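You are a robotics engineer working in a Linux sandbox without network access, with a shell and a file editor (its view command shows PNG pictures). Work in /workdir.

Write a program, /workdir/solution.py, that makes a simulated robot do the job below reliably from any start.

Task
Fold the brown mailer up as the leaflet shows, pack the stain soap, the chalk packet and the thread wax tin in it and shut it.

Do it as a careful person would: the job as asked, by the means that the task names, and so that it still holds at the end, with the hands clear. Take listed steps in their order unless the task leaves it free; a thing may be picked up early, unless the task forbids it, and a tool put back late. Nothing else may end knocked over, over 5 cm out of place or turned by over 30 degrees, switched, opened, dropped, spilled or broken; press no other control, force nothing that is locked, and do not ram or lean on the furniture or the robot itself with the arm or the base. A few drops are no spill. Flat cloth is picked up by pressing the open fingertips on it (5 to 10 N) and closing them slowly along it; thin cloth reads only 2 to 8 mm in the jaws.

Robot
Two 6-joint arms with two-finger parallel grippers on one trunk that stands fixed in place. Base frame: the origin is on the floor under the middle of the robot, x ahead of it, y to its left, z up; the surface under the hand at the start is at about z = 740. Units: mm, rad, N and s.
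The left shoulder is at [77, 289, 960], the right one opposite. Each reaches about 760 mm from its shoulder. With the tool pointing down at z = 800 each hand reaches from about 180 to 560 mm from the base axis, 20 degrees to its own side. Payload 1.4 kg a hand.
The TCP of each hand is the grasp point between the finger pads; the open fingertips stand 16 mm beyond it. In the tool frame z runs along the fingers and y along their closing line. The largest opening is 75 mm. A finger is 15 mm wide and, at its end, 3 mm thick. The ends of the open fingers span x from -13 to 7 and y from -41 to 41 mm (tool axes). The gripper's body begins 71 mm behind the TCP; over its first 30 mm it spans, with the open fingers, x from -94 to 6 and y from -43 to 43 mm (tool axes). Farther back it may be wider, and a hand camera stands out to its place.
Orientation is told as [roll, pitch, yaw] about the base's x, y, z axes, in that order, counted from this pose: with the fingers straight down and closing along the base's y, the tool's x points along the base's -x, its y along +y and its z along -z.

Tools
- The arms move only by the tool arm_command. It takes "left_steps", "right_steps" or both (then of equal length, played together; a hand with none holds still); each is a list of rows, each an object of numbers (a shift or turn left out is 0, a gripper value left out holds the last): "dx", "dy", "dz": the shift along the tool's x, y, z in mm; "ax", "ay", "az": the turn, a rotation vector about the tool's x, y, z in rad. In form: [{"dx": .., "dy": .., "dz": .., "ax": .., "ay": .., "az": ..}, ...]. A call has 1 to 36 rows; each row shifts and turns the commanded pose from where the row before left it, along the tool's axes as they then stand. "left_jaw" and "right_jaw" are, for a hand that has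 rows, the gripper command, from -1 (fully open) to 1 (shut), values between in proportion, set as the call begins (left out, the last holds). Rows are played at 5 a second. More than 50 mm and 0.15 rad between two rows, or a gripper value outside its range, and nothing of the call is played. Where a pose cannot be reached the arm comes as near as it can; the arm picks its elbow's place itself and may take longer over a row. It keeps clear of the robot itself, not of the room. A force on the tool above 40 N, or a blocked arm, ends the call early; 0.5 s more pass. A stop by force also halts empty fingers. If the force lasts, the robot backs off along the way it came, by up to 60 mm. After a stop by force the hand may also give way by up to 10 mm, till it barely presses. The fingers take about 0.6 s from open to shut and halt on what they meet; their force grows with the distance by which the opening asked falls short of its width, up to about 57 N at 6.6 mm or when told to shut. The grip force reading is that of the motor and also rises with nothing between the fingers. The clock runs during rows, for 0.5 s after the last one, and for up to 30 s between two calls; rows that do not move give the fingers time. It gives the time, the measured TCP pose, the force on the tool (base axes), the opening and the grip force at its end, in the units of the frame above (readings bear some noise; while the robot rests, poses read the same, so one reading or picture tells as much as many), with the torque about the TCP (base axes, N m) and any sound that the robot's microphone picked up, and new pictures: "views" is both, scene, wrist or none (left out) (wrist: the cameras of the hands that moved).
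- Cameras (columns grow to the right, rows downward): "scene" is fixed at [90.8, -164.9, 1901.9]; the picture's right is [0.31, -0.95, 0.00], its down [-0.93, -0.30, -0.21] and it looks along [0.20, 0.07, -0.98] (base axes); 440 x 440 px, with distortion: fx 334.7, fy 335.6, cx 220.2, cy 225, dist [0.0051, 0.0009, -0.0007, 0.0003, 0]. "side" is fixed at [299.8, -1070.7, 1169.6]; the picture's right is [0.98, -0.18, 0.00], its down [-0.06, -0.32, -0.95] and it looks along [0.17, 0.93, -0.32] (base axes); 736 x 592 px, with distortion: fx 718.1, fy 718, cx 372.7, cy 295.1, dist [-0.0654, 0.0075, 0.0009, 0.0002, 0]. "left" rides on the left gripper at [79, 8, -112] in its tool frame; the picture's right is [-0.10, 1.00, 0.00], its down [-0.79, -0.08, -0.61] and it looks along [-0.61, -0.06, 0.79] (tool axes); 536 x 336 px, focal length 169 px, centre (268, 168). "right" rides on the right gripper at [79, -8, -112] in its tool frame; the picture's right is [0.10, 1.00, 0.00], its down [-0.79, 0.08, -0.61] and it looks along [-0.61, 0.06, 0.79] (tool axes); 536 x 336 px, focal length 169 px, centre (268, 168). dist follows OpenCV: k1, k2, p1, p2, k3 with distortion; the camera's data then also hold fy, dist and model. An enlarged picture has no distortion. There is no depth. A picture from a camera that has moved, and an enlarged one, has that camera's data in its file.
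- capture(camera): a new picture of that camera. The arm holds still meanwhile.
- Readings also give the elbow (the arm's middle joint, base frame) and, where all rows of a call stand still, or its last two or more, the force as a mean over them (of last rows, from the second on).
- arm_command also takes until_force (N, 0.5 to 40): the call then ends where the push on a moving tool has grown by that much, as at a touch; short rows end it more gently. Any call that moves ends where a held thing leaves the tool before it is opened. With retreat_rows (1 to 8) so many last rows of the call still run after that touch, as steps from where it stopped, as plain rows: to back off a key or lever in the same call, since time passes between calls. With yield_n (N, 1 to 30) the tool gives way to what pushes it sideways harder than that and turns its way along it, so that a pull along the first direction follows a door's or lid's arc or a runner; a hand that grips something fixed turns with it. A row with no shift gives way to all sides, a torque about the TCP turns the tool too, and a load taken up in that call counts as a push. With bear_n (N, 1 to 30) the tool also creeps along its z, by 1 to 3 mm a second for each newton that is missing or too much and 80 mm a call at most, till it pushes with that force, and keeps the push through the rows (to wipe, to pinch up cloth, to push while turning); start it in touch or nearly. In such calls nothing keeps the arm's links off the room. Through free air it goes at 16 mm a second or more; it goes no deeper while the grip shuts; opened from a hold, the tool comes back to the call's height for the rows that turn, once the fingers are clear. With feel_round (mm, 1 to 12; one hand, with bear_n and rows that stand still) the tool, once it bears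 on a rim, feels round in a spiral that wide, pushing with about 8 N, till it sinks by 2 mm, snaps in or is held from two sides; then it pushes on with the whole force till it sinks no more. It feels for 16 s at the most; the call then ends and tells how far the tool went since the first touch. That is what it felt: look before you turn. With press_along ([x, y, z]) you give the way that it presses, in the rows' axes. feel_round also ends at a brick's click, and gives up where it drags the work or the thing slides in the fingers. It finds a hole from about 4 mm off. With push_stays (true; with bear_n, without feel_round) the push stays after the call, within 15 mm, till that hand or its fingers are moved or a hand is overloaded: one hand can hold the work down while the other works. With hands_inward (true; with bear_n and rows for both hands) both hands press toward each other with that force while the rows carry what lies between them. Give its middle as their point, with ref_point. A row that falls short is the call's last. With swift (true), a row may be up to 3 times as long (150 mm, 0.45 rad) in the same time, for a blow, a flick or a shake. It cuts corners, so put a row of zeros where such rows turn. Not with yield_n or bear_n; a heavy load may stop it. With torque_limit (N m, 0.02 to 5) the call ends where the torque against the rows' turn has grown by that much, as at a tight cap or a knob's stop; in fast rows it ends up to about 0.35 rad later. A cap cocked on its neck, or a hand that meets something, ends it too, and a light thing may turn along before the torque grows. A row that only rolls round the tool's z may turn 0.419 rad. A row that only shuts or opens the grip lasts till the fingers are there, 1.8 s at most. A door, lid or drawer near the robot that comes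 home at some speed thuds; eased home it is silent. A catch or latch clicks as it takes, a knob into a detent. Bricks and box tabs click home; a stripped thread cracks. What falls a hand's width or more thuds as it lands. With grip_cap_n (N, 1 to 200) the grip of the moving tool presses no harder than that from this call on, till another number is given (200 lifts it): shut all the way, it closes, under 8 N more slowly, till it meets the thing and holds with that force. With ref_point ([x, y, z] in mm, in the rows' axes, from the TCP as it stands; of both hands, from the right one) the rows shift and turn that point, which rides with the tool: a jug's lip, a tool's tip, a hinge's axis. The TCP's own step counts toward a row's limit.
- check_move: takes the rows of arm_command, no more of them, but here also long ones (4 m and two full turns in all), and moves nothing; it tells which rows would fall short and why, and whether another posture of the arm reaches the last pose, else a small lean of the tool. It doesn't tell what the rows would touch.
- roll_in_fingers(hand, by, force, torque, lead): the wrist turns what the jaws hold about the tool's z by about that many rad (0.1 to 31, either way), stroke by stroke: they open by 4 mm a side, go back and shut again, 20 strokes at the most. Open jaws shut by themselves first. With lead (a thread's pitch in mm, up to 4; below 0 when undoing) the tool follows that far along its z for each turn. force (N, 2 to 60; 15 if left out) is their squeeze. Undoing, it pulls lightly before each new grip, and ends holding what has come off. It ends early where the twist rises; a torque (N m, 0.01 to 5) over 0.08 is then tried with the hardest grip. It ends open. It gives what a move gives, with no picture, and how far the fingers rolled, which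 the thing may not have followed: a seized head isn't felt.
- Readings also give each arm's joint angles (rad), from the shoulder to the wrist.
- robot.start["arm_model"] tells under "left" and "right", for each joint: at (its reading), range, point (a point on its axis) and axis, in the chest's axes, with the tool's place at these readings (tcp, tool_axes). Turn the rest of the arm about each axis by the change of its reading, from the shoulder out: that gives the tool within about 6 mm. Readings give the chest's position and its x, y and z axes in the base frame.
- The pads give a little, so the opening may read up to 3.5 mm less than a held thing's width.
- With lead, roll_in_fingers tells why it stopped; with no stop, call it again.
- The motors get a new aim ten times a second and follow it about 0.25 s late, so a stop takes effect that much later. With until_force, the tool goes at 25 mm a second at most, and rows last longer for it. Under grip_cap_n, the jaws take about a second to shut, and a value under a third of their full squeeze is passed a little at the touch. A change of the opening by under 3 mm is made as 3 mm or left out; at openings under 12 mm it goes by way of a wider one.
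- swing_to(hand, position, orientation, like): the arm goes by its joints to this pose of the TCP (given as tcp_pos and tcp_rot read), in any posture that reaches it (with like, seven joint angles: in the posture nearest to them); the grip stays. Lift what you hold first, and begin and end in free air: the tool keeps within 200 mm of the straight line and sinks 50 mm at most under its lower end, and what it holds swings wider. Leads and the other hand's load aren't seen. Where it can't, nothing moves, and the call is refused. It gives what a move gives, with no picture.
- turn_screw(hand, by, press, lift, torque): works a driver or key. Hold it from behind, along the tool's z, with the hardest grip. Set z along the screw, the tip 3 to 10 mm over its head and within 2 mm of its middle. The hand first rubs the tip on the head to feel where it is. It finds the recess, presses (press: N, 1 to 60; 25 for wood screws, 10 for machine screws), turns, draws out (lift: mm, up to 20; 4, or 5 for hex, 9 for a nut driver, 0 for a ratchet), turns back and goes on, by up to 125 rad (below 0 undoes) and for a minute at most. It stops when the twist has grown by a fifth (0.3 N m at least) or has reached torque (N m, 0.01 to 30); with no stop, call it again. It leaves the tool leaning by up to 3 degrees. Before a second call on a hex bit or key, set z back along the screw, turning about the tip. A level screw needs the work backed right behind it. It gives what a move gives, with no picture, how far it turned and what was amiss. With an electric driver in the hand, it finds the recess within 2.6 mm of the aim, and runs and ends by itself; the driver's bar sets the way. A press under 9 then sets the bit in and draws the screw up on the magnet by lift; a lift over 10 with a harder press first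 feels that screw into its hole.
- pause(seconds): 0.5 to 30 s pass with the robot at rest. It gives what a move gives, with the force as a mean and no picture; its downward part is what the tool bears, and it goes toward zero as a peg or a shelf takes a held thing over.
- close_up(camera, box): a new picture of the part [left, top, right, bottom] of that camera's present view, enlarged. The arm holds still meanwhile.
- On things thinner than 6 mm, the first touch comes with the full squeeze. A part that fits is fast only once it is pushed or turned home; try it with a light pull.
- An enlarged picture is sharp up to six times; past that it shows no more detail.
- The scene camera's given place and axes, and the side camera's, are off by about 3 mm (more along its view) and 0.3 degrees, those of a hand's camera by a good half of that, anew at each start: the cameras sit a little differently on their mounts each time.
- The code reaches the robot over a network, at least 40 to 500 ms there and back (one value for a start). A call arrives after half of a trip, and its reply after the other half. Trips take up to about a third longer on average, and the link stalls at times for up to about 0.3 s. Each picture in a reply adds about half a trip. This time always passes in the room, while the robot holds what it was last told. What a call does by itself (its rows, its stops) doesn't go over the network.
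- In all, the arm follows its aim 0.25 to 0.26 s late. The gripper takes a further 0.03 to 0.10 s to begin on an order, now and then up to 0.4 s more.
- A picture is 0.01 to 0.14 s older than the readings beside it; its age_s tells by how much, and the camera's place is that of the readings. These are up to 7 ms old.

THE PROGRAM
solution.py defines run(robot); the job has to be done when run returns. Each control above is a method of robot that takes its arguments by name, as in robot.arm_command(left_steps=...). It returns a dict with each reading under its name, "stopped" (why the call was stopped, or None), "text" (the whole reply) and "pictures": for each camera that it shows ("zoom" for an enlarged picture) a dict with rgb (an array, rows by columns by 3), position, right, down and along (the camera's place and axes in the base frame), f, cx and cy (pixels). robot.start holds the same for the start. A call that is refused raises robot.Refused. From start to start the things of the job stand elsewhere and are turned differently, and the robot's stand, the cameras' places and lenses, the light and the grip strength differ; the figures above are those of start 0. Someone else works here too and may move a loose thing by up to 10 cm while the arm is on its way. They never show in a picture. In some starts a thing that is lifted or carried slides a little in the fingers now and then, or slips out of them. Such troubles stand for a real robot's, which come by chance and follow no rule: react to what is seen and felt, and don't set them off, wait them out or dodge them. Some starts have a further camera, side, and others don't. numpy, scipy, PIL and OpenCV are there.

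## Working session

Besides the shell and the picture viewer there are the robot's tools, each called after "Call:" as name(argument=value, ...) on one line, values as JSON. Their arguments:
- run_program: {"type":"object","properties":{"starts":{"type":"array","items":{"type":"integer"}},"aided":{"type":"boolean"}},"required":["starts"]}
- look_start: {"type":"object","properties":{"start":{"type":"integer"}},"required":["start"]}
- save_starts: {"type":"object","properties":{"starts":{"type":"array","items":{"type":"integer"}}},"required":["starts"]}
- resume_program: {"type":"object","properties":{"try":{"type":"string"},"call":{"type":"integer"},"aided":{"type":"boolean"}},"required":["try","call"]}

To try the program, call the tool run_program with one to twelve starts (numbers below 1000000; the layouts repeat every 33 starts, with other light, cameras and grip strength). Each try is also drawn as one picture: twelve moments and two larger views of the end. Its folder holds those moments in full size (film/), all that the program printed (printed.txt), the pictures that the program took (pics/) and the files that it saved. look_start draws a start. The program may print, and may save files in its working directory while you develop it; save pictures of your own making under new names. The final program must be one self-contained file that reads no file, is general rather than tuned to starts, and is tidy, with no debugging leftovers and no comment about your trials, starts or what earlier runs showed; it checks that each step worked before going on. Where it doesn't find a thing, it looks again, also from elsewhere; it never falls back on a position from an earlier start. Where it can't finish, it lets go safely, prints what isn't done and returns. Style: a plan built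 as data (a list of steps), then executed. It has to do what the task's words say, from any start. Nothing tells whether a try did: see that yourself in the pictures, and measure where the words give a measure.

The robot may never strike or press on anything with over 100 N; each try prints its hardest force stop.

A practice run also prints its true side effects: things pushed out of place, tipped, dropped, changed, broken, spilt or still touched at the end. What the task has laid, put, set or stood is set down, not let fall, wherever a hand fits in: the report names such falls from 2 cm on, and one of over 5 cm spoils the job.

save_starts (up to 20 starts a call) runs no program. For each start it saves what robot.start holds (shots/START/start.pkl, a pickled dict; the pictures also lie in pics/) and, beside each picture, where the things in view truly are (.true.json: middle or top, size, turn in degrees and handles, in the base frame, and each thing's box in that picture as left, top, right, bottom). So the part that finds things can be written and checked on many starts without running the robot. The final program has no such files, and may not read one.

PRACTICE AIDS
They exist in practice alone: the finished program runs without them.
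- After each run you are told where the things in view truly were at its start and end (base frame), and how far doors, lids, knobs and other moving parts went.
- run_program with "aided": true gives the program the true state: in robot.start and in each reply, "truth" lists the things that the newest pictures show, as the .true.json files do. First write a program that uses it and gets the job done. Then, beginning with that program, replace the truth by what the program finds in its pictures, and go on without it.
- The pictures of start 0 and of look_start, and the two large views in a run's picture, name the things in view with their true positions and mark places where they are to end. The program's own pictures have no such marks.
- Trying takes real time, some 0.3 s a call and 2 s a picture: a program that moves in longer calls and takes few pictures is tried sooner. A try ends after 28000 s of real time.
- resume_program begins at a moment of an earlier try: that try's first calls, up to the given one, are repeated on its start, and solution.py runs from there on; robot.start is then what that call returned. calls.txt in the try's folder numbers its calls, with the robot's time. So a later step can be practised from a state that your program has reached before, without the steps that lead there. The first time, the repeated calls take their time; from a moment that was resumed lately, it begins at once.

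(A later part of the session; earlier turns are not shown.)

Call:
run_program(starts=[149,182,215,248,281,314], aided=true)

```text
start 149: the program ran to its end; ended at 1534 s after 1021 calls; force stops 0; side effects: none; picture: runs/146_start149/film.png
truly, at the start (base frame, mm): brown mailer middle [551.0, 210.0, 741.0], turned 65.0 degrees; stain soap middle [641.0, 537.0, 749.0], turned -88.0 degrees; brown mailer inside top [547.0, 211.0, 743.0], turned 65.0 degrees; chalk packet middle [556.0, 517.0, 748.0], turned 42.0 degrees; thread wax tin middle [687.0, -256.0, 748.0], turned 53.0 degrees; brown mailer left lid wing middle [328.0, 182.0, 741.0], turned to 0.0 degrees (shut 90.0, open 0.0); brown mailer left back ear middle [412.0, 133.0, 741.0], turned to 0.0 degrees (shut 90.0, open 0.0); brown mailer left inner wall middle [462.0, 16.0, 741.0], turned to 0.0 degrees (shut 90.0, open 0.0); brown mailer left wall top middle [478.0, 50.0, 741.0], turned to 0.0 degrees (shut 90.0, open 0.0); brown mailer left outer wall middle [493.0, 84.0, 741.0], turned to 0.0 degrees (shut 90.0, open 0.0); brown mailer tuck flap middle [295.0, 327.0, 741.0], turned to -0.0 degrees (shut 90.0, open 0.0); brown mailer right lid wing middle [427.0, 397.0, 741.0], turned to 0.0 degrees (shut 90.0, open 0.0); brown mailer lid middle [378.0, 289.0, 741.0], turned to -0.0 degrees (shut 90.0, open 0.0); brown mailer back wall middle [464.0, 250.0, 741.0], turned to -0.0 degrees (shut 90.0, open 0.0); brown mailer left front ear middle [584.0, 54.0, 741.0], turned to -0.0 degrees (shut 90.0, open 0.0); brown mailer right back ear middle [518.0, 365.0, 741.0], turned to 0.0 degrees (shut 90.0, open 0.0)
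truly, at the end (base frame, mm): brown mailer middle [443.0, 7.0, 741.0], turned -66.0 degrees; stain soap middle [413.0, 58.0, 752.0], turned -157.0 degrees; brown mailer inside top [446.0, 9.0, 743.0], turned -66.0 degrees; chalk packet middle [428.0, -1.0, 751.0], turned 22.0 degrees; thread wax tin middle [489.0, -37.0, 751.0], turned 70.0 degrees; brown mailer left wall top middle [402.0, 99.0, 811.0], turned to 89.6 degrees (shut 90.0, open 0.0); brown mailer left front ear middle [371.0, 85.0, 775.0], turned to 89.5 degrees (shut 90.0, open 0.0); brown mailer left outer wall middle [401.0, 102.0, 776.0], turned to 89.6 degrees (shut 90.0, open 0.0); brown mailer left lid wing middle [406.0, 92.0, 782.0], turned to 89.4 degrees (shut 90.0, open 0.0); brown mailer left inner wall middle [403.0, 95.0, 777.0], turned to 89.8 degrees (shut 90.0, open 0.0); brown mailer left back ear middle [433.0, 112.0, 774.0], turned to 89.6 degrees (shut 90.0, open 0.0); brown mailer right wall top middle [484.0, -84.0, 811.0], turned to 87.9 degrees (shut 90.0, open 0.0); brown mailer right front ear middle [452.0, -98.0, 775.0], turned to 89.5 degrees (shut 90.0, open 0.0); brown mailer front wall middle [386.0, -18.0, 776.0], turned to 89.6 degrees (shut 90.0, open 0.0); brown mailer lid middle [443.0, 7.0, 808.0], turned to 91.5 degrees (shut 90.0, open 0.0); brown mailer right lid wing middle [481.0, -77.0, 782.0], turned to 89.3 degrees (shut 90.0, open 0.0)
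truly, parts that move: brown mailer left lid wing turns from 90 (shut) to 0 (open) degrees: 0 at the start, 0 to 167.9 on the way, 89.4 at the end; brown mailer left back ear turns from 90 (shut) to 0 (open) degrees: 0 at the start, -24.3 to 154.9 on the way, 89.6 at the end; brown mailer left inner wall turns from 90 (shut) to 0 (open) degrees: 0 at the start, -0.2 to 109.8 on the way, 89.8 at the end; brown mailer left wall top turns from 90 (shut) to 0 (open) degrees: 0 at the start, 0 to 99.1 on the way, 89.6 at the end; brown mailer left outer wall turns from 90 (shut) to 0 (open) degrees: 0 at the start, -0.1 to 90.4 on the way, 89.6 at the end; brown mailer tuck flap turns from 90 (shut) to 0 (open) degrees: -0 at the start, -0.1 to 99.9 on the way, 88.1 at the end; brown mailer right lid wing turns from 90 (shut) to 0 (open) degrees: 0 at the start, 0 to 168.1 on the way, 89.3 at the end; brown mailer lid turns from 90 (shut) to 0 (open) degrees: -0 at the start, -6.8 to 91.5 on the way, 91.5 at the end
Trouble at 'fold the right ears in': the right front ear stands at -4 degrees.
Trouble at 'fold the tuck and shut the lid': the lid stands at 54 degrees and the tuck stands at 48 degrees.
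Trouble at 'fold the tuck and shut the lid': the lid stands at 55 degrees and the tuck stands at 51 degrees.
Trouble at 'fold the tuck and shut the lid': the lid stands at 56 degrees and the tuck stands at 48 degrees.
Trouble at 'fold the tuck and shut the lid': the lid stands at 56 degrees and the tuck stands at 50 degrees.

start 182: the program ran to its end; ended at 1602 s after 936 calls; force stops 1, the hardest at 40 N; side effects: none; picture: runs/146_start182/film.png
truly, at the start (base frame, mm): brown mailer middle [551.0, 210.0, 741.0], turned 65.0 degrees; stain soap middle [641.0, 537.0, 749.0], turned -88.0 degrees; brown mailer inside top [547.0, 211.0, 743.0], turned 65.0 degrees; chalk packet middle [556.0, 517.0, 748.0], turned 42.0 degrees; thread wax tin middle [687.0, -256.0, 748.0], turned 53.0 degrees; brown mailer left lid wing middle [328.0, 182.0, 741.0], turned to 0.0 degrees (shut 90.0, open 0.0); brown mailer left back ear middle [412.0, 133.0, 741.0], turned to 0.0 degrees (shut 90.0, open 0.0); brown mailer left inner wall middle [462.0, 16.0, 741.0], turned to 0.0 degrees (shut 90.0, open 0.0); brown mailer left wall top middle [478.0, 50.0, 741.0], turned to 0.0 degrees (shut 90.0, open 0.0); brown mailer left outer wall middle [493.0, 84.0, 741.0], turned to 0.0 degrees (shut 90.0, open 0.0); brown mailer tuck flap middle [295.0, 327.0, 741.0], turned to -0.0 degrees (shut 90.0, open 0.0); brown mailer lid middle [378.0, 289.0, 741.0], turned to -0.0 degrees (shut 90.0, open 0.0); brown mailer right lid wing middle [427.0, 397.0, 741.0], turned to 0.0 degrees (shut 90.0, open 0.0); brown mailer back wall middle [464.0, 250.0, 741.0], turned to -0.0 degrees (shut 90.0, open 0.0); brown mailer left front ear middle [584.0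, 54.0, 741.0], turned to -0.0 degrees (shut 90.0, open 0.0); brown mailer right back ear middle [518.0, 365.0, 741.0], turned to 0.0 degrees (shut 90.0, open 0.0)
truly, at the end (base frame, mm): brown mailer middle [406.0, 3.0, 741.0], turned -90.0 degrees; stain soap middle [406.0, 62.0, 752.0], turned 178.0 degrees; brown mailer inside top [410.0, 3.0, 743.0], turned -90.0 degrees; chalk packet middle [386.0, 4.0, 751.0], turned 0.0 degrees; thread wax tin middle [433.0, -54.0, 751.0], turned 49.0 degrees; brown mailer right wall top middle [405.0, -97.0, 811.0], turned to 89.3 degrees (shut 90.0, open 0.0); brown mailer left wall top middle [406.0, 103.0, 810.0], turned to 90.9 degrees (shut 90.0, open 0.0); brown mailer right front ear middle [371.0, -97.0, 775.0], turned to 89.5 degrees (shut 90.0, open 0.0); brown mailer left front ear middle [372.0, 103.0, 775.0], turned to 89.8 degrees (shut 90.0, open 0.0); brown mailer right outer wall middle [405.0, -100.0, 776.0], turned to 89.6 degrees (shut 90.0, open 0.0); brown mailer right lid wing middle [406.0, -89.0, 782.0], turned to 90.1 degrees (shut 90.0, open 0.0); brown mailer right inner wall middle [405.0, -93.0, 777.0], turned to 90.1 degrees (shut 90.0, open 0.0); brown mailer left outer wall middle [406.0, 107.0, 776.0], turned to 89.6 degrees (shut 90.0, open 0.0); brown mailer left lid wing middle [407.0, 95.0, 782.0], turned to 89.7 degrees (shut 90.0, open 0.0); brown mailer left inner wall middle [406.0, 100.0, 776.0], turned to 88.5 degrees (shut 90.0, open 0.0); brown mailer right back ear middle [439.0, -97.0, 774.0], turned to 89.6 degrees (shut 90.0, open 0.0)
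truly, parts that move: brown mailer left lid wing turns from 90 (shut) to 0 (open) degrees: 0 at the start, 0 to 167.5 on the way, 89.7 at the end; brown mailer left back ear turns from 90 (shut) to 0 (open) degrees: 0 at the start, -23.4 to 153.5 on the way, 89.6 at the end; brown mailer left inner wall turns from 90 (shut) to 0 (open) degrees: 0 at the start, 0 to 110.1 on the way, 88.5 at the end; brown mailer left wall top turns from 90 (shut) to 0 (open) degrees: 0 at the start, -0.4 to 98.6 on the way, 90.9 at the end; brown mailer left outer wall turns from 90 (shut) to 0 (open) degrees: 0 at the start, -0.1 to 90.4 on the way, 89.6 at the end; brown mailer tuck flap turns from 90 (shut) to 0 (open) degrees: -0 at the start, -0.4 to 118.8 on the way, 88.3 at the end; brown mailer lid turns from 90 (shut) to 0 (open) degrees: -0 at the start, -10.9 to 91.3 on the way, 91.3 at the end; brown mailer right lid wing turns from 90 (shut) to 0 (open) degrees: 0 at the start, 0 to 168.6 on the way, 90.1 at the end
Trouble at 'fold the right ears in': the mailer has not come to its place.
Trouble at 'fold the right ears in': an arm was stopped in row 1 (right hand): the force on the tool passed its limit at 40 N (the readings are from after the stop).
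Trouble at 'fold the left ears in': the left front ear stands at 2 degrees.
Trouble at 'pack the chalk packet': the chalk packet is not between the fingers.
Trouble at 'fold the left wing': the mailer has not come to its place.

start 215: the program ran to its end; ended at 1557 s after 1042 calls; force stops 0; side effects: none; picture: runs/146_start215/film.png
truly, at the start (base frame, mm): brown mailer middle [551.0, 210.0, 741.0], turned 65.0 degrees; stain soap middle [641.0, 537.0, 749.0], turned -88.0 degrees; brown mailer inside top [547.0, 211.0, 743.0], turned 65.0 degrees; chalk packet middle [556.0, 517.0, 748.0], turned 42.0 degrees; thread wax tin middle [687.0, -256.0, 748.0], turned 53.0 degrees; brown mailer tuck flap middle [295.0, 327.0, 741.0], turned to -0.0 degrees (shut 90.0, open 0.0); brown mailer right lid wing middle [427.0, 397.0, 741.0], turned to 0.0 degrees (shut 90.0, open 0.0); brown mailer lid middle [378.0, 289.0, 741.0], turned to -0.0 degrees (shut 90.0, open 0.0); brown mailer right back ear middle [518.0, 365.0, 741.0], turned to 0.0 degrees (shut 90.0, open 0.0); brown mailer left inner wall middle [462.0, 16.0, 741.0], turned to 0.0 degrees (shut 90.0, open 0.0); brown mailer back wall middle [464.0, 250.0, 741.0], turned to -0.0 degrees (shut 90.0, open 0.0); brown mailer left back ear middle [412.0, 133.0, 741.0], turned to 0.0 degrees (shut 90.0, open 0.0); brown mailer left lid wing middle [328.0, 182.0, 741.0], turned to 0.0 degrees (shut 90.0, open 0.0); brown mailer left wall top middle [478.0, 50.0, 741.0], turned to 0.0 degrees (shut 90.0, open 0.0); brown mailer left outer wall middle [493.0, 84.0, 741.0], turned to 0.0 degrees (shut 90.0, open 0.0); brown mailer right outer wall middle [609.0, 335.0, 741.0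], turned to 0.0 degrees (shut 90.0, open 0.0)
truly, at the end (base frame, mm): brown mailer middle [439.0, 6.0, 741.0], turned -68.0 degrees; stain soap middle [422.0, 61.0, 752.0], turned -164.0 degrees; brown mailer inside top [443.0, 8.0, 743.0], turned -68.0 degrees; chalk packet middle [421.0, -1.0, 751.0], turned 19.0 degrees; thread wax tin middle [483.0, -37.0, 751.0], turned 67.0 degrees; brown mailer left wall top middle [402.0, 100.0, 810.0], turned to 90.8 degrees (shut 90.0, open 0.0); brown mailer left front ear middle [371.0, 87.0, 775.0], turned to 89.5 degrees (shut 90.0, open 0.0); brown mailer left outer wall middle [401.0, 103.0, 776.0], turned to 89.6 degrees (shut 90.0, open 0.0); brown mailer left lid wing middle [407.0, 92.0, 782.0], turned to 90.7 degrees (shut 90.0, open 0.0); brown mailer left inner wall middle [404.0, 96.0, 776.0], turned to 88.6 degrees (shut 90.0, open 0.0); brown mailer left back ear middle [434.0, 112.0, 774.0], turned to 89.7 degrees (shut 90.0, open 0.0); brown mailer right wall top middle [476.0, -87.0, 811.0], turned to 87.9 degrees (shut 90.0, open 0.0); brown mailer right front ear middle [445.0, -99.0, 775.0], turned to 89.5 degrees (shut 90.0, open 0.0); brown mailer right lid wing middle [475.0, -79.0, 782.0], turned to 89.2 degrees (shut 90.0, open 0.0); brown mailer right outer wall middle [478.0, -90.0, 776.0], turned to 89.6 degrees (shut 90.0, open 0.0); brown mailer front wall middle [382.0, -16.0, 776.0], turned to 89.4 degrees (shut 90.0, open 0.0)
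truly, parts that move: brown mailer tuck flap turns from 90 (shut) to 0 (open) degrees: -0 at the start, -0.1 to 99.9 on the way, 88.1 at the end; brown mailer right lid wing turns from 90 (shut) to 0 (open) degrees: 0 at the start, 0 to 167.2 on the way, 89.2 at the end; brown mailer lid turns from 90 (shut) to 0 (open) degrees: -0 at the start, -9.4 to 91.5 on the way, 91.5 at the end; brown mailer right back ear turns from 90 (shut) to 0 (open) degrees: 0 at the start, -25 to 151.6 on the way, 89.6 at the end; brown mailer left inner wall turns from 90 (shut) to 0 (open) degrees: 0 at the start, -0.1 to 109.7 on the way, 88.6 at the end; brown mailer back wall turns from 90 (shut) to 0 (open) degrees: -0 at the start, -0.1 to 146.6 on the way, 90.7 at the end; brown mailer left back ear turns from 90 (shut) to 0 (open) degrees: 0 at the start, -25 to 158.6 on the way, 89.7 at the end; brown mailer left lid wing turns from 90 (shut) to 0 (open) degrees: 0 at the start, 0 to 171 on the way, 90.7 at the end
Trouble at 'fold the tuck and shut the lid': the lid stands at 55 degrees and the tuck stands at 45 degrees.
Trouble at 'fold the tuck and shut the lid': the lid stands at 56 degrees and the tuck stands at 48 degrees.
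Trouble at 'fold the tuck and shut the lid': the lid stands at 56 degrees and the tuck stands at 48 degrees.
Trouble at 'fold the tuck and shut the lid': the lid stands at 56 degrees and the tuck stands at 52 degrees.
Trouble at 'fold the tuck and shut the lid': the lid stands at 56 degrees and the tuck stands at 52 degrees.

start 248: the program ran to its end; ended at 1627 s after 1074 calls; force stops 0; side effects: none; picture: runs/146_start248/film.png
truly, at the start (base frame, mm): brown mailer middle [551.0, 210.0, 741.0], turned 65.0 degrees; stain soap middle [641.0, 537.0, 749.0], turned -88.0 degrees; brown mailer inside top [547.0, 211.0, 743.0], turned 65.0 degrees; chalk packet middle [556.0, 517.0, 748.0], turned 42.0 degrees; thread wax tin middle [687.0, -256.0, 748.0], turned 53.0 degrees; brown mailer left inner wall middle [462.0, 16.0, 741.0], turned to 0.0 degrees (shut 90.0, open 0.0); brown mailer left back ear middle [412.0, 133.0, 741.0], turned to 0.0 degrees (shut 90.0, open 0.0); brown mailer left lid wing middle [328.0, 182.0, 741.0], turned to 0.0 degrees (shut 90.0, open 0.0); brown mailer left wall top middle [478.0, 50.0, 741.0], turned to 0.0 degrees (shut 90.0, open 0.0); brown mailer tuck flap middle [295.0, 327.0, 741.0], turned to -0.0 degrees (shut 90.0, open 0.0); brown mailer left outer wall middle [493.0, 84.0, 741.0], turned to 0.0 degrees (shut 90.0, open 0.0); brown mailer right lid wing middle [427.0, 397.0, 741.0], turned to 0.0 degrees (shut 90.0, open 0.0); brown mailer lid middle [378.0, 289.0, 741.0], turned to -0.0 degrees (shut 90.0, open 0.0); brown mailer left front ear middle [584.0, 54.0, 741.0], turned to -0.0 degrees (shut 90.0, open 0.0); brown mailer back wall middle [464.0, 250.0, 741.0], turned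 to -0.0 degrees (shut 90.0, open 0.0); brown mailer right back ear middle [518.0, 365.0, 741.0], turned to 0.0 degrees (shut 90.0, open 0.0)
truly, at the end (base frame, mm): brown mailer middle [388.0, -7.0, 741.0], turned -90.0 degrees; stain soap middle [372.0, 51.0, 752.0], turned -180.0 degrees; brown mailer inside top [392.0, -7.0, 743.0], turned -90.0 degrees; chalk packet middle [358.0, -10.0, 751.0], turned 0.0 degrees; thread wax tin middle [406.0, -61.0, 751.0], turned 49.0 degrees; brown mailer right wall top middle [388.0, -107.0, 811.0], turned to 85.7 degrees (shut 90.0, open 0.0); brown mailer left wall top middle [388.0, 94.0, 811.0], turned to 89.6 degrees (shut 90.0, open 0.0); brown mailer right lid wing middle [388.0, -99.0, 791.0], turned to 89.4 degrees (shut 90.0, open 0.0); brown mailer right front ear middle [354.0, -107.0, 775.0], turned to 89.5 degrees (shut 90.0, open 0.0); brown mailer right outer wall middle [388.0, -110.0, 776.0], turned to 89.6 degrees (shut 90.0, open 0.0); brown mailer right inner wall middle [388.0, -103.0, 777.0], turned to 93.7 degrees (shut 90.0, open 0.0); brown mailer left lid wing middle [387.0, 86.0, 791.0], turned to 89.5 degrees (shut 90.0, open 0.0); brown mailer left front ear middle [353.0, 93.0, 775.0], turned to 89.5 degrees (shut 90.0, open 0.0); brown mailer left outer wall middle [388.0, 97.0, 776.0], turned to 89.6 degrees (shut 90.0, open 0.0); brown mailer left inner wall middle [388.0, 90.0, 777.0], turned to 89.8 degrees (shut 90.0, open 0.0); brown mailer right back ear middle [422.0, -107.0, 775.0], turned to 89.5 degrees (shut 90.0, open 0.0)
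truly, parts that move: brown mailer left inner wall turns from 90 (shut) to 0 (open) degrees: 0 at the start, -1.5 to 110.5 on the way, 89.8 at the end; brown mailer left back ear turns from 90 (shut) to 0 (open) degrees: 0 at the start, -24.4 to 155.4 on the way, 89.5 at the end; brown mailer left lid wing turns from 90 (shut) to 0 (open) degrees: 0 at the start, 0 to 167.4 on the way, 89.5 at the end; brown mailer left wall top turns from 90 (shut) to 0 (open) degrees: 0 at the start, -0.6 to 98.5 on the way, 89.6 at the end; brown mailer tuck flap turns from 90 (shut) to 0 (open) degrees: -0 at the start, -0.8 to 123.4 on the way, 94.2 at the end; brown mailer left outer wall turns from 90 (shut) to 0 (open) degrees: 0 at the start, -0.1 to 90.4 on the way, 89.6 at the end; brown mailer right lid wing turns from 90 (shut) to 0 (open) degrees: 0 at the start, 0 to 167.8 on the way, 89.4 at the end; brown mailer lid turns from 90 (shut) to 0 (open) degrees: -0 at the start, -12.2 to 88 on the way, 84.6 at the end
Trouble at 'roll the left side wall in': the front wall is not between the fingers.
Trouble at 'roll the left side wall in': the front wall is not between the fingers.
Trouble at 'roll the left side wall in': the front wall is not between the fingers.
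Trouble at 'roll the left side wall in': the front wall is not between the fingers.
Trouble at 'fold the tuck and shut the lid': the lid stands at 86 degrees.
Trouble at 'fold the tuck and shut the lid': the lid stands at 85 degrees.
Trouble at 'fold the tuck and shut the lid': the lid stands at 85 degrees.
Trouble at 'fold the tuck and shut the lid': the lid stands at 86 degrees.
Trouble at 'fold the tuck and shut the lid': the lid stands at 85 degrees.
Trouble at 'fold the tuck and shut the lid': the lid stands at 84 degrees.

start 281: the program ran to its end; ended at 1538 s after 741 calls; force stops 1, the hardest at 40 N; side effects: none; picture: runs/146_start281/film.png
truly, at the start (base frame, mm): brown mailer middle [551.0, 210.0, 741.0], turned 65.0 degrees; stain soap middle [641.0, 537.0, 749.0], turned -88.0 degrees; brown mailer inside top [547.0, 211.0, 743.0], turned 65.0 degrees; chalk packet middle [556.0, 517.0, 748.0], turned 42.0 degrees; thread wax tin middle [687.0, -256.0, 748.0], turned 53.0 degrees; brown mailer left inner wall middle [462.0, 16.0, 741.0], turned to 0.0 degrees (shut 90.0, open 0.0); brown mailer left back ear middle [412.0, 133.0, 741.0], turned to 0.0 degrees (shut 90.0, open 0.0); brown mailer left lid wing middle [328.0, 182.0, 741.0], turned to 0.0 degrees (shut 90.0, open 0.0); brown mailer left wall top middle [478.0, 50.0, 741.0], turned to 0.0 degrees (shut 90.0, open 0.0); brown mailer left outer wall middle [493.0, 84.0, 741.0], turned to 0.0 degrees (shut 90.0, open 0.0); brown mailer tuck flap middle [295.0, 327.0, 741.0], turned to -0.0 degrees (shut 90.0, open 0.0); brown mailer right lid wing middle [427.0, 397.0, 741.0], turned to 0.0 degrees (shut 90.0, open 0.0); brown mailer left front ear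 middle [584.0, 54.0, 741.0], turned to -0.0 degrees (shut 90.0, open 0.0); brown mailer lid middle [378.0, 289.0, 741.0], turned to -0.0 degrees (shut 90.0, open 0.0); brown mailer back wall middle [464.0, 250.0, 741.0], turned to -0.0 degrees (shut 90.0, open 0.0); brown mailer right back ear middle [518.0, 365.0, 741.0], turned to 0.0 degrees (shut 90.0, open 0.0)
truly, at the end (base frame, mm): brown mailer middle [408.0, 0.0, 741.0], turned -88.0 degrees; stain soap middle [404.0, 57.0, 752.0], turned -179.0 degrees; brown mailer inside top [412.0, 0.0, 743.0], turned -88.0 degrees; chalk packet middle [390.0, -5.0, 751.0], turned 1.0 degrees; thread wax tin middle [438.0, -54.0, 751.0], turned 51.0 degrees; brown mailer left wall top middle [404.0, 100.0, 811.0], turned to 89.7 degrees (shut 90.0, open 0.0); brown mailer right wall top middle [411.0, -100.0, 811.0], turned to 88.4 degrees (shut 90.0, open 0.0); brown mailer left front ear middle [370.0, 99.0, 775.0], turned to 89.5 degrees (shut 90.0, open 0.0); brown mailer right front ear middle [377.0, -101.0, 775.0], turned to 89.5 degrees (shut 90.0, open 0.0); brown mailer left outer wall middle [404.0, 104.0, 776.0], turned to 89.6 degrees (shut 90.0, open 0.0); brown mailer left lid wing middle [406.0, 92.0, 782.0], turned to 91.0 degrees (shut 90.0, open 0.0); brown mailer right outer wall middle [411.0, -103.0, 776.0], turned to 89.6 degrees (shut 90.0, open 0.0); brown mailer left inner wall middle [404.0, 96.0, 777.0], turned to 89.7 degrees (shut 90.0, open 0.0); brown mailer right lid wing middle [412.0, -91.0, 782.0], turned to 91.0 degrees (shut 90.0, open 0.0); brown mailer right inner wall middle [411.0, -96.0, 777.0], turned to 91.0 degrees (shut 90.0, open 0.0); brown mailer left back ear middle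 [438.0, 101.0, 774.0], turned to 89.6 degrees (shut 90.0, open 0.0)
truly, parts that move: brown mailer left inner wall turns from 90 (shut) to 0 (open) degrees: 0 at the start, 0 to 110.2 on the way, 89.7 at the end; brown mailer left back ear turns from 90 (shut) to 0 (open) degrees: 0 at the start, -23.7 to 155.3 on the way, 89.6 at the end; brown mailer left lid wing turns from 90 (shut) to 0 (open) degrees: 0 at the start, 0 to 168.3 on the way, 91 at the end; brown mailer left wall top turns from 90 (shut) to 0 (open) degrees: 0 at the start, -0.3 to 98.4 on the way, 89.7 at the end; brown mailer left outer wall turns from 90 (shut) to 0 (open) degrees: 0 at the start, -0.1 to 90.4 on the way, 89.6 at the end; brown mailer tuck flap turns from 90 (shut) to 0 (open) degrees: -0 at the start, -0.9 to 113.3 on the way, 88.1 at the end; brown mailer right lid wing turns from 90 (shut) to 0 (open) degrees: 0 at the start, 0 to 167.8 on the way, 91 at the end; brown mailer left front ear turns from 90 (shut) to 0 (open) degrees: -0 at the start, -12.2 to 150.8 on the way, 89.5 at the end
Trouble at 'slide the blank within reach': an arm was stopped in row 7 (right hand): the force on the tool passed its limit at 40 N (the readings are from after the stop).

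start 314: the program ran to its end; ended at 2066 s after 976 calls; force stops 0; side effects: none; picture: runs/146_start314/film.png
truly, at the start (base frame, mm): brown mailer middle [551.0, 210.0, 741.0], turned 65.0 degrees; stain soap middle [641.0, 537.0, 749.0], turned -88.0 degrees; brown mailer inside top [547.0, 211.0, 743.0], turned 65.0 degrees; chalk packet middle [556.0, 517.0, 748.0], turned 42.0 degrees; thread wax tin middle [687.0, -256.0, 748.0], turned 53.0 degrees; brown mailer left inner wall middle [462.0, 16.0, 741.0], turned to 0.0 degrees (shut 90.0, open 0.0); brown mailer left lid wing middle [328.0, 182.0, 741.0], turned to 0.0 degrees (shut 90.0, open 0.0); brown mailer left back ear middle [412.0, 133.0, 741.0], turned to 0.0 degrees (shut 90.0, open 0.0); brown mailer left wall top middle [478.0, 50.0, 741.0], turned to 0.0 degrees (shut 90.0, open 0.0); brown mailer left outer wall middle [493.0, 84.0, 741.0], turned to 0.0 degrees (shut 90.0, open 0.0); brown mailer tuck flap middle [295.0, 327.0, 741.0], turned to -0.0 degrees (shut 90.0, open 0.0); brown mailer lid middle [378.0, 289.0, 741.0], turned to -0.0 degrees (shut 90.0, open 0.0); brown mailer left front ear middle [584.0, 54.0, 741.0], turned to -0.0 degrees (shut 90.0, open 0.0); brown mailer right lid wing middle [427.0, 397.0, 741.0], turned to 0.0 degrees (shut 90.0, open 0.0); brown mailer back wall middle [464.0, 250.0, 741.0], turned to -0.0 degrees (shut 90.0, open 0.0)
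truly, at the end (base frame, mm): brown mailer middle [412.0, 4.0, 741.0], turned -92.0 degrees; stain soap middle [415.0, 61.0, 752.0], turned 175.0 degrees; brown mailer inside top [416.0, 4.0, 743.0], turned -92.0 degrees; chalk packet middle [397.0, 4.0, 751.0], turned -3.0 degrees; thread wax tin middle [444.0, -52.0, 751.0], turned 47.0 degrees; brown mailer left wall top middle [415.0, 105.0, 810.0], turned to 90.6 degrees (shut 90.0, open 0.0); brown mailer right wall top middle [409.0, -96.0, 811.0], turned to 88.3 degrees (shut 90.0, open 0.0); brown mailer left front ear middle [381.0, 106.0, 775.0], turned to 89.5 degrees (shut 90.0, open 0.0); brown mailer right front ear middle [375.0, -95.0, 775.0], turned to 89.5 degrees (shut 90.0, open 0.0); brown mailer left outer wall middle [415.0, 108.0, 776.0], turned to 89.6 degrees (shut 90.0, open 0.0); brown mailer left lid wing middle [416.0, 96.0, 782.0], turned to 91.4 degrees (shut 90.0, open 0.0); brown mailer right outer wall middle [409.0, -99.0, 776.0], turned to 89.6 degrees (shut 90.0, open 0.0); brown mailer right lid wing middle [410.0, -87.0, 782.0], turned to 90.9 degrees (shut 90.0, open 0.0); brown mailer left inner wall middle [415.0, 101.0, 776.0], turned to 88.8 degrees (shut 90.0, open 0.0); brown mailer right inner wall middle [409.0, -92.0, 777.0], turned to 91.1 degrees (shut 90.0, open 0.0); brown mailer right back ear middle [442.0, -97.0, 774.0], turned to 89.6 degrees (shut 90.0, open 0.0)
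truly, parts that move: brown mailer left inner wall turns from 90 (shut) to 0 (open) degrees: 0 at the start, -0.3 to 107.9 on the way, 88.8 at the end; brown mailer left lid wing turns from 90 (shut) to 0 (open) degrees: 0 at the start, -0.2 to 168.7 on the way, 91.4 at the end; brown mailer left back ear turns from 90 (shut) to 0 (open) degrees: 0 at the start, -24.8 to 160.2 on the way, 89.6 at the end; brown mailer left wall top turns from 90 (shut) to 0 (open) degrees: 0 at the start, -0.6 to 98.4 on the way, 90.6 at the end; brown mailer left outer wall turns from 90 (shut) to 0 (open) degrees: 0 at the start, -0.1 to 90.4 on the way, 89.6 at the end; brown mailer tuck flap turns from 90 (shut) to 0 (open) degrees: -0 at the start, -0.4 to 119.5 on the way, 88.3 at the end; brown mailer lid turns from 90 (shut) to 0 (open) degrees: -0 at the start, -11.7 to 91.4 on the way, 91.3 at the end; brown mailer left front ear turns from 90 (shut) to 0 (open) degrees: -0 at the start, -7.8 to 151.7 on the way, 89.5 at the end
Trouble at 'fold the left ears in': the left front ear stands at 74 degrees.
Trouble at 'roll the right side wall in': the right side wall does not fold shut.
Trouble at 'roll the right side wall in': the right side wall does not fold shut.
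Trouble at 'roll the right side wall in': the front wall is not between the fingers.
Trouble at 'roll the right side wall in': the front wall is not between the fingers.
```

```bash
cd /workdir; R=runs/146_start149; n=$(grep -n "fold_wing_l" $R/log.txt | tail -1 | cut -d: -f1); tail -n +$((n-3)) $R/log.txt | sed -E 's/(floor|front|back|[LR][fb]e|[LR]outer|[LR]top|[LR]inner|[LR]wing)=[0-9()-]+ //g; s/ felt.*w / w /; s/ soap\(.*//' | cut -c1-170 | head -110
```

```text
    [622] zoom thread wax tin: 451 -62 36 true 446 -53 751 y50 t0
    [622] zoom thread wax tin: None true 446 -53 751 y50 t0
[661] fold_wing_r: | box 410 5 -87 tilt 0 err 3.7 -0.4 -0.3
[700] fold_wing_l: | box 404 1 -88 tilt 0 err -8.0 0.1 0.3
    701 hold_side:1094 l tip [-125.9   -5.   116. ] miss [-0.4 -5.  -1. ] read [-0.5  0.8 -1.6] w 0.0
    702 hold_side:1096 l tip [-100.5   -1.3   97.2] miss [ 0.  -1.3  0.2] read [ 0.6  0.6 -2.9] w 0.0
    703 hold_side:1096 l tip [-100.8   -0.4   85.8] miss [-0.3 -0.4 -0.2] read [ 0.9 -1.  -2.8] w 0.0
    704 hold_side:1096 l tip [-100.9   -0.1   78.7] miss [-0.4 -0.1  0.7] read [ 0.2 -0.3 -1.2] w 0.0
    705 hold_side:1097 l tip [-97.7   1.   73.1] miss [2.8 1.  1.1] read [  1.   -1.7 -19.7] w 0.0
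    706 shut_lid:1908 r tip [201.7 -15.2 247.9] miss [ 1.7 -5.2 -2.1] read [-0.7 -0.7 -2.4] w 70.0
[707] shut_lid1908: lid=1 | box 404 1 -88 tilt 0 err -8.0 0.1 0.3
    708 fold_tuck:1888 r tip [ 46.5  30.7 280.3] miss [ 1.5 -0.  -3. ] read [-4.3  4.3  3.8] w 70.0
    709 fold_tuck:1889 r tip [ 43.   35.4 264.1] miss [-2.  -4.8 -1.4] read [ 0.5  0.6 -2.2] w 70.0
    710 fold_tuck:1889 r tip [ 43.5  50.1 242.7] miss [-1.5 -1.8 -0.8] read [-0.5  1.  -2.1] w 70.0
    711 fold_tuck:1889 r tip [ 44.9  63.3 224.1] miss [-0.1  0.6  0.9] read [ 1.3  1.7 -2.4] w 70.0
    712 fold_tuck:1890 r tip [ 47.1  50.5 210.9] miss [ 2.1 -1.  -5.5] read [ 3.4 -5.1 -1.7] w 2.2
    714 fold_tuck:1892 r tip [ 47.   73.7 192.2] miss [2.  0.9 4.2] read [-0.8  0.6 -4. ] w 2.2
    715 fold_tuck:1893 r tip [ 45.1  47.6 207.2] miss [ 0.1  4.2 -2.8] read [-1.4 -0.7 -0.5] w 2.0
    716 fold_tuck:1894 r tip [ 45.   43.5 204.4] miss [-0.   0.2 -5.6] read [-0.  -0.5  2.9] w 40.0
    717 fold_tuck:1895 r tip [ 45.1  -1.7 249.1] miss [ 0.1  3.2 -4.4] read [-1.1 -1.1  2.7] w 40.0
    718 shut_lid:1933 r tip [ -4.8  44.1 275.6] miss [-4.8  0.8 -0.2] read [-3.6  4.4  3.2] w 59.9
[719] shut_lid1933: lid=1 tuck=44 | box 404 1 -88 tilt 0 err -8.0 0.1 0.3
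    720 shut_lid:1934 r tip [ -0.8  60.  258.6] miss [-0.8 -0.7 -2.5] read [-3.2  5.9  3.7] w 59.9
[721] shut_lid1934: lid=1 tuck=44 | box 404 1 -88 tilt 0 err -8.0 0.1 0.3
    722 shut_lid:1934 r tip [ -1.3  75.2 237. ] miss [-1.3 -0.4 -4. ] read [-4.2  6.2  3.2] w 59.9
[723] shut_lid1934: lid=1 tuck=44 | box 404 1 -88 tilt 0 err -8.0 0.1 0.3
    724 shut_lid:1934 r tip [ -1.8  70.5 235.2] miss [-1.8 -0.2  1.3] read [-5.1  5.6  4.2] w 59.9
[725] shut_lid1934: lid=1 tuck=44 | box 404 1 -88 tilt 0 err -8.0 0.1 0.3
    726 shut_lid:1934 r tip [  4.1  57.3 230.2] miss [4.1 0.6 2.2] read [ 3.9 -7.  -1.1] w 59.9
[727] shut_lid1934: lid=5(-2) tuck=48(42) | box 404 1 -88 tilt 0 err -8.0 0.1 0.3
    728 shut_lid:1934 r tip [  4.2  44.8 215.2] miss [ 4.2  0.  -4. ] read [ 3.3 -5.1 -3.3] w 59.9
[729] shut_lid1934: lid=7(-2) tuck=66(42) | box 404 0 -88 tilt 0 err -8.0 1.1 0.3
    730 shut_lid:1934 r tip [  3.6  33.1 203.9] miss [ 3.6  0.1 -4. ] read [ 3.4 -4.3 -3.8] w 59.9
[731] shut_lid1934: lid=11(-2) tuck=76(42) | box 404 0 -88 tilt 0 err -8.0 1.1 0.3
    732 shut_lid:1934 r tip [  3.6  27.9 195.8] miss [3.6 5.7 0.2] read [ 1.8 -5.  -4.5] w 59.9
[733] shut_lid1934: lid=14(-2) tuck=82(42) | box 404 0 -88 tilt 0 err -8.0 1.1 0.3
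    734 shut_lid:1934 r tip [  4.2  16.  180.6] miss [ 4.2  3.9 -2. ] read [ 2.3 -4.3 -3.6] w 59.9
[735] shut_lid1934: lid=21(-2) tuck=89(42) | box 404 0 -88 tilt 0 err -8.0 1.1 0.3
    736 shut_lid:1934 r tip [  4.1   6.4 167.6] miss [ 4.1  2.1 -2.1] read [ 3.2 -3.4 -4.2] w 59.9
[737] shut_lid1934: lid=27(-2) tuck=92(42) | box 404 0 -88 tilt 0 err -8.0 1.1 0.3
    738 shut_lid:1937 r tip [  2.3   1.2 164.6] miss [2.3 7.4 6.1] read [-5.5  5.  -3.6] w 41.4
[739] shut_lid1937: lid=28(-2) tuck=90(42) | box 404 0 -88 tilt 0 err -8.0 1.1 0.3
    740 shut_lid:1937 r tip [  2.4 -14.8 146.7] miss [ 2.4 -2.6 -0.5] read [ 2.1 -2.2 -5.1] w 41.4
[741] shut_lid1937: lid=39(-2) tuck=87(42) | box 404 0 -88 tilt 0 err -8.0 1.1 0.3
    742 shut_lid:1937 r tip [  2.  -21.9 135.4] miss [ 2.  -5.3 -0.5] read [ 1.6 -1.4 -4.5] w 41.4
[743] shut_lid1937: lid=46(-2) tuck=86(42) | box 404 0 -88 tilt 0 err -8.0 1.1 0.3
    744 shut_lid:1937 r tip [  2.9 -27.1 120.9] miss [ 2.9 -6.4 -2.5] read [ 2.5 -0.6 -5.3] w 41.4
[745] shut_lid1937: lid=55(-2) tuck=86(42) | box 404 0 -88 tilt 0 err -8.0 1.1 0.3
    746 shut_lid:1937 r tip [  1.7 -32.3 105.2] miss [ 1.7 -8.4 -6.5] read [ 2.4  0.3 -2.8] w 41.4
[747] shut_lid1937: lid=64(-2) tuck=86(42) | box 404 0 -88 tilt 0 err -8.0 1.1 0.3
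    748 shut_lid:1937 r tip [  1.  -33.3  98.1] miss [ 1.  -7.  -5.5] read [ 2.6  2.1 -1.8] w 41.4
[749] shut_lid1937: lid=68(-2) tuck=89(42) | box 404 0 -88 tilt 0 err -8.0 1.1 0.3
    750 shut_lid:1937 r tip [  0.4 -32.   93.5] miss [ 0.4 -3.4 -2. ] read [ 0.7  3.7 -3.6] w 44.5
[751] shut_lid1937: lid=71(-2) tuck=90(42) | box 404 0 -88 tilt 0 err -8.0 1.1 0.3
    752 shut_lid:1937 r tip [  0.7 -32.2  92.2] miss [ 0.7 -1.2  3.1] read [-1.3  5.7 -6.9] w 44.5
[753] shut_lid1937: lid=72(-2) tuck=91(42) | box 404 0 -87 tilt 0 err -8.0 1.1 -0.7
    754 shut_lid:1939 r tip [ -1.  -43.1  86.1] miss [-1.  -5.4 -5.9] read [-2.6  1.4  0. ] w 44.5
[755] shut_lid1939: lid=75(-2) tuck=68(42) | box 404 0 -87 tilt 0 err -8.0 1.1 -0.7
    756 shut_lid:1939 r tip [ -3.2 -48.6  84.9] miss [-3.2 -4.4 -6.6] read [-3.3  2.7 -1.2] w 53.5
[757] shut_lid1939: lid=76(-2) tuck=53(42) | box 404 0 -87 tilt 0 err -8.0 1.1 -0.7
    758 shut_lid:1939 r tip [ -3.1 -53.9  82. ] miss [-3.1 -3.2 -6.9] read [-4.5  1.9 -2.2] w 65.8
[759] shut_lid1939: lid=77(-2) tuck=50(42) | box 404 0 -87 tilt 0 err -8.0 1.1 -0.7
    760 shut_lid:1942 r tip [ -3.2 -55.3  73.8] miss [-3.2 -2.4 -7.9] read [ 0.2 -0.1 -3.6] w 65.8
[761] shut_lid1942: lid=82(-2) tuck=50(42) | box 404 0 -87 tilt 0 err -8.0 1.1 -0.7
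    762 shut_lid:1942 r tip [ -2.4 -55.5  71.6] miss [-2.4 -0.9 -2.7] read [ 0.4 -1.3 -3.2] w 65.8
[763] shut_lid1942: lid=83(-2) tuck=50(42) | box 404 0 -87 tilt 0 err -8.0 1.1 -0.7
    764 shut_lid:1942 r tip [ -2.1 -56.2  66. ] miss [-2.1 -0.6 -0.8] read [ 0.6 -0.5 -4.8] w 65.8
[765] shut_lid1942: lid=86(-2) tuck=50(42) | box 404 0 -87 tilt 0 err -8.0 1.1 -0.7
    766 shut_lid:1942 r tip [ -2.3 -56.6  64.4] miss [-2.3 -0.7  3.6] read [ 1.1  0.3 -5.8] w 65.5
[767] shut_lid1942: lid=87(-2) tuck=47(42) | box 404 0 -87 tilt 0 err -8.0 1.1 -0.7
    768 shut_lid:1943 r tip [ -3.6 -55.7  64.2] miss [-3.6  0.2  3.4] read [ -0.4   1.3 -12. ] w 65.8
[769] shut_lid1943: lid=87(-2) tuck=40 | box 404 0 -87 tilt 0 err -8.0 1.1 -0.7
[777] shut_lid_r: tuck=46 | box 404 0 -87 tilt 0 err 2.9 0.2 -0.6
[777] TROUBLE in shut_lid_r : <run_path>.Failed: the lid stands at 54 degrees and the tuck stands at 48 degrees @ []
     l tip [-254.8 -116.2  306.8] miss [ 0.2 -0.1  6.8] read [-0.3  0.   0. ] w 74.8
     r tip [ 245.2 -137.   299.6] miss [ 0.6  0.3 -0.4] read [2.5 0.4 2.8] w 74.5
[779] trouble: tuck=46 | box 404 0 -87 tilt 0 err 2.9 0.2 -0.6
[782] shut_lid_r: tuck=46 | box 404 0 -87 tilt 0 err 2.8 0.1 -0.6
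    783 hold_side:1094 l tip [-128.6  -10.6  111.2] miss [ -3.1 -10.6  -5.8] read [ 0.5  2.7 -1.5] w 0.0
    784 hold_side:1096 l tip [-102.2   -2.6   96.7] miss [-1.7 -2.6 -0.3] read [ 1.2  0.7 -1.9] w 0.0
    785 hold_side:1096 l tip [-100.8    1.5   86.5] miss [-0.3  1.5  0.5] read [ 0.5 -1.5 -2.3] w 0.0
    786 hold_side:1096 l tip [-100.8    0.4   77.9] miss [-0.3  0.4 -0.1] read [ 0.9 -1.3 -2.7] w 0.0
    787 hold_side:1097 l tip [-97.1   0.6  73.6] miss [3.4 0.6 1.6] read [  2.2  -0.6 -18. ] w 0.0
    788 shut_lid:1908 r tip [205.1 -13.7 248. ] miss [ 5.1 -3.7 -2. ] read [-0.3  0.1 -2.6] w 69.7
[789] shut_lid1908: lid=54 tuck=46 | box 404 0 -87 tilt 0 err 2.8 0.1 -0.6
    790 shut_lid:1933 r tip [   0.3 -113.4  199.5] miss [ 0.3 -4.2 -2.8] read [ 0.6 -0.  -1.9] w 59.6
[791] shut_lid1933: lid=54 tuck=46 | box 404 0 -87 tilt 0 err 2.8 0.1 -0.6
    792 shut_lid:1934 r tip [  2.6 -74.6 153.7] miss [ 2.6 -3.  -1.5] read [-1.   1.6 -1. ] w 59.6
[793] shut_lid1934: lid=54 tuck=46 | box 404 0 -87 tilt 0 err 2.8 0.1 -0.6
    794 shut_lid:1934 r tip [ -0.8 -47.5 156.3] miss [-0.8  1.3  0.6] read [-3.1  4.4  2. ] w 59.6
[795] shut_lid1934: lid=54 tuck=46 | box 404 0 -87 tilt 0 err 2.8 0.1 -0.6
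    796 shut_lid:1934 r tip [ -0.5 -46.  146.3] miss [-0.5 -0.4 -0.4] read [-3.3  3.6  0.5] w 59.6
[797] shut_lid1934: lid=54 tuck=46 | box 404 0 -87 tilt 0 err 2.8 0.1 -0.6
    798 shut_lid:1934 r tip [ -0.7 -48.3 142.2] miss [-0.7 -3.7 -0.1] read [ 0.3  0.7 -2.4] w 59.6
[799] shut_lid1934: lid=56 tuck=48 | box 404 0 -87 tilt 0 err 2.8 0.1 -0.6
    800 shut_lid:1934 r tip [ -2.2 -46.4 134.9] miss [-2.2 -3.1 -1.7] read [-0.1  1.2 -3. ] w 59.6
[801] shut_lid1934: lid=57 tuck=52(48) | box 404 0 -87 tilt 0 err 2.8 0.1 -0.6
    802 shut_lid:1934 r tip [ -2.5 -38.7 130.5] miss [-2.5  1.   2.2] read [ 0.5  2.4 -3.7] w 59.9
[803] shut_lid1934: lid=59(54) tuck=64(48) | box 404 0 -87 tilt 0 err 2.8 0.1 -0.6
    804 shut_lid:1934 r tip [ -2.2 -35.2 120.6] miss [-2.2  0.6 -1.2] read [ 0.4  3.3 -3.4] w 59.9
[805] shut_lid1934: lid=62(54) tuck=76(48) | box 404 0 -87 tilt 0 err 2.8 0.1 -0.6
    806 shut_lid:1934 r tip [ -1.9 -29.7 120.2] miss [-1.9  2.3  3.5] read [ 1.2  4.9 -3.4] w 59.9
[807] shut_lid1934: lid=62(54) tuck=86(48) | box 404 0 -87 tilt 0 err 2.8 0.1 -0.6
    808 shut_lid:1934 r tip [ -1.5 -24.6 116.2] miss [-1.5  3.8  3.6] read [-0.2  6.8 -3.9] w 59.9
[809] shut_lid1934: lid=63(54) tuck=96(48) | box 404 0 -87 tilt 0 err 2.8 0.1 -0.6
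    810 shut_lid:1937 r tip [  1.9 -34.4  92.7] miss [  1.9  -8.1 -10.9] read [ 1.   2.2 -3.1] w 43.1
[811] shut_lid1937: lid=73(54) tuck=83(48) | box 414 1 -82 tilt 0 err -7.2 -0.9 -5.6
    812 shut_lid:1937 r tip [  6.9 -34.3  87.3] miss [ 6.9 -5.7 -8.2] read [-0.1  2.6 -2.7] w 43.1
[813] shut_lid1937: lid=78(54) tuck=83(48) | box 414 1 -82 tilt 0 err -7.2 -0.9 -5.6
    814 shut_lid:1937 r tip [  9.7 -33.1  86.4] miss [ 9.7 -2.1 -2.7] read [ 0.7  2.3 -3.8] w 46.5
```

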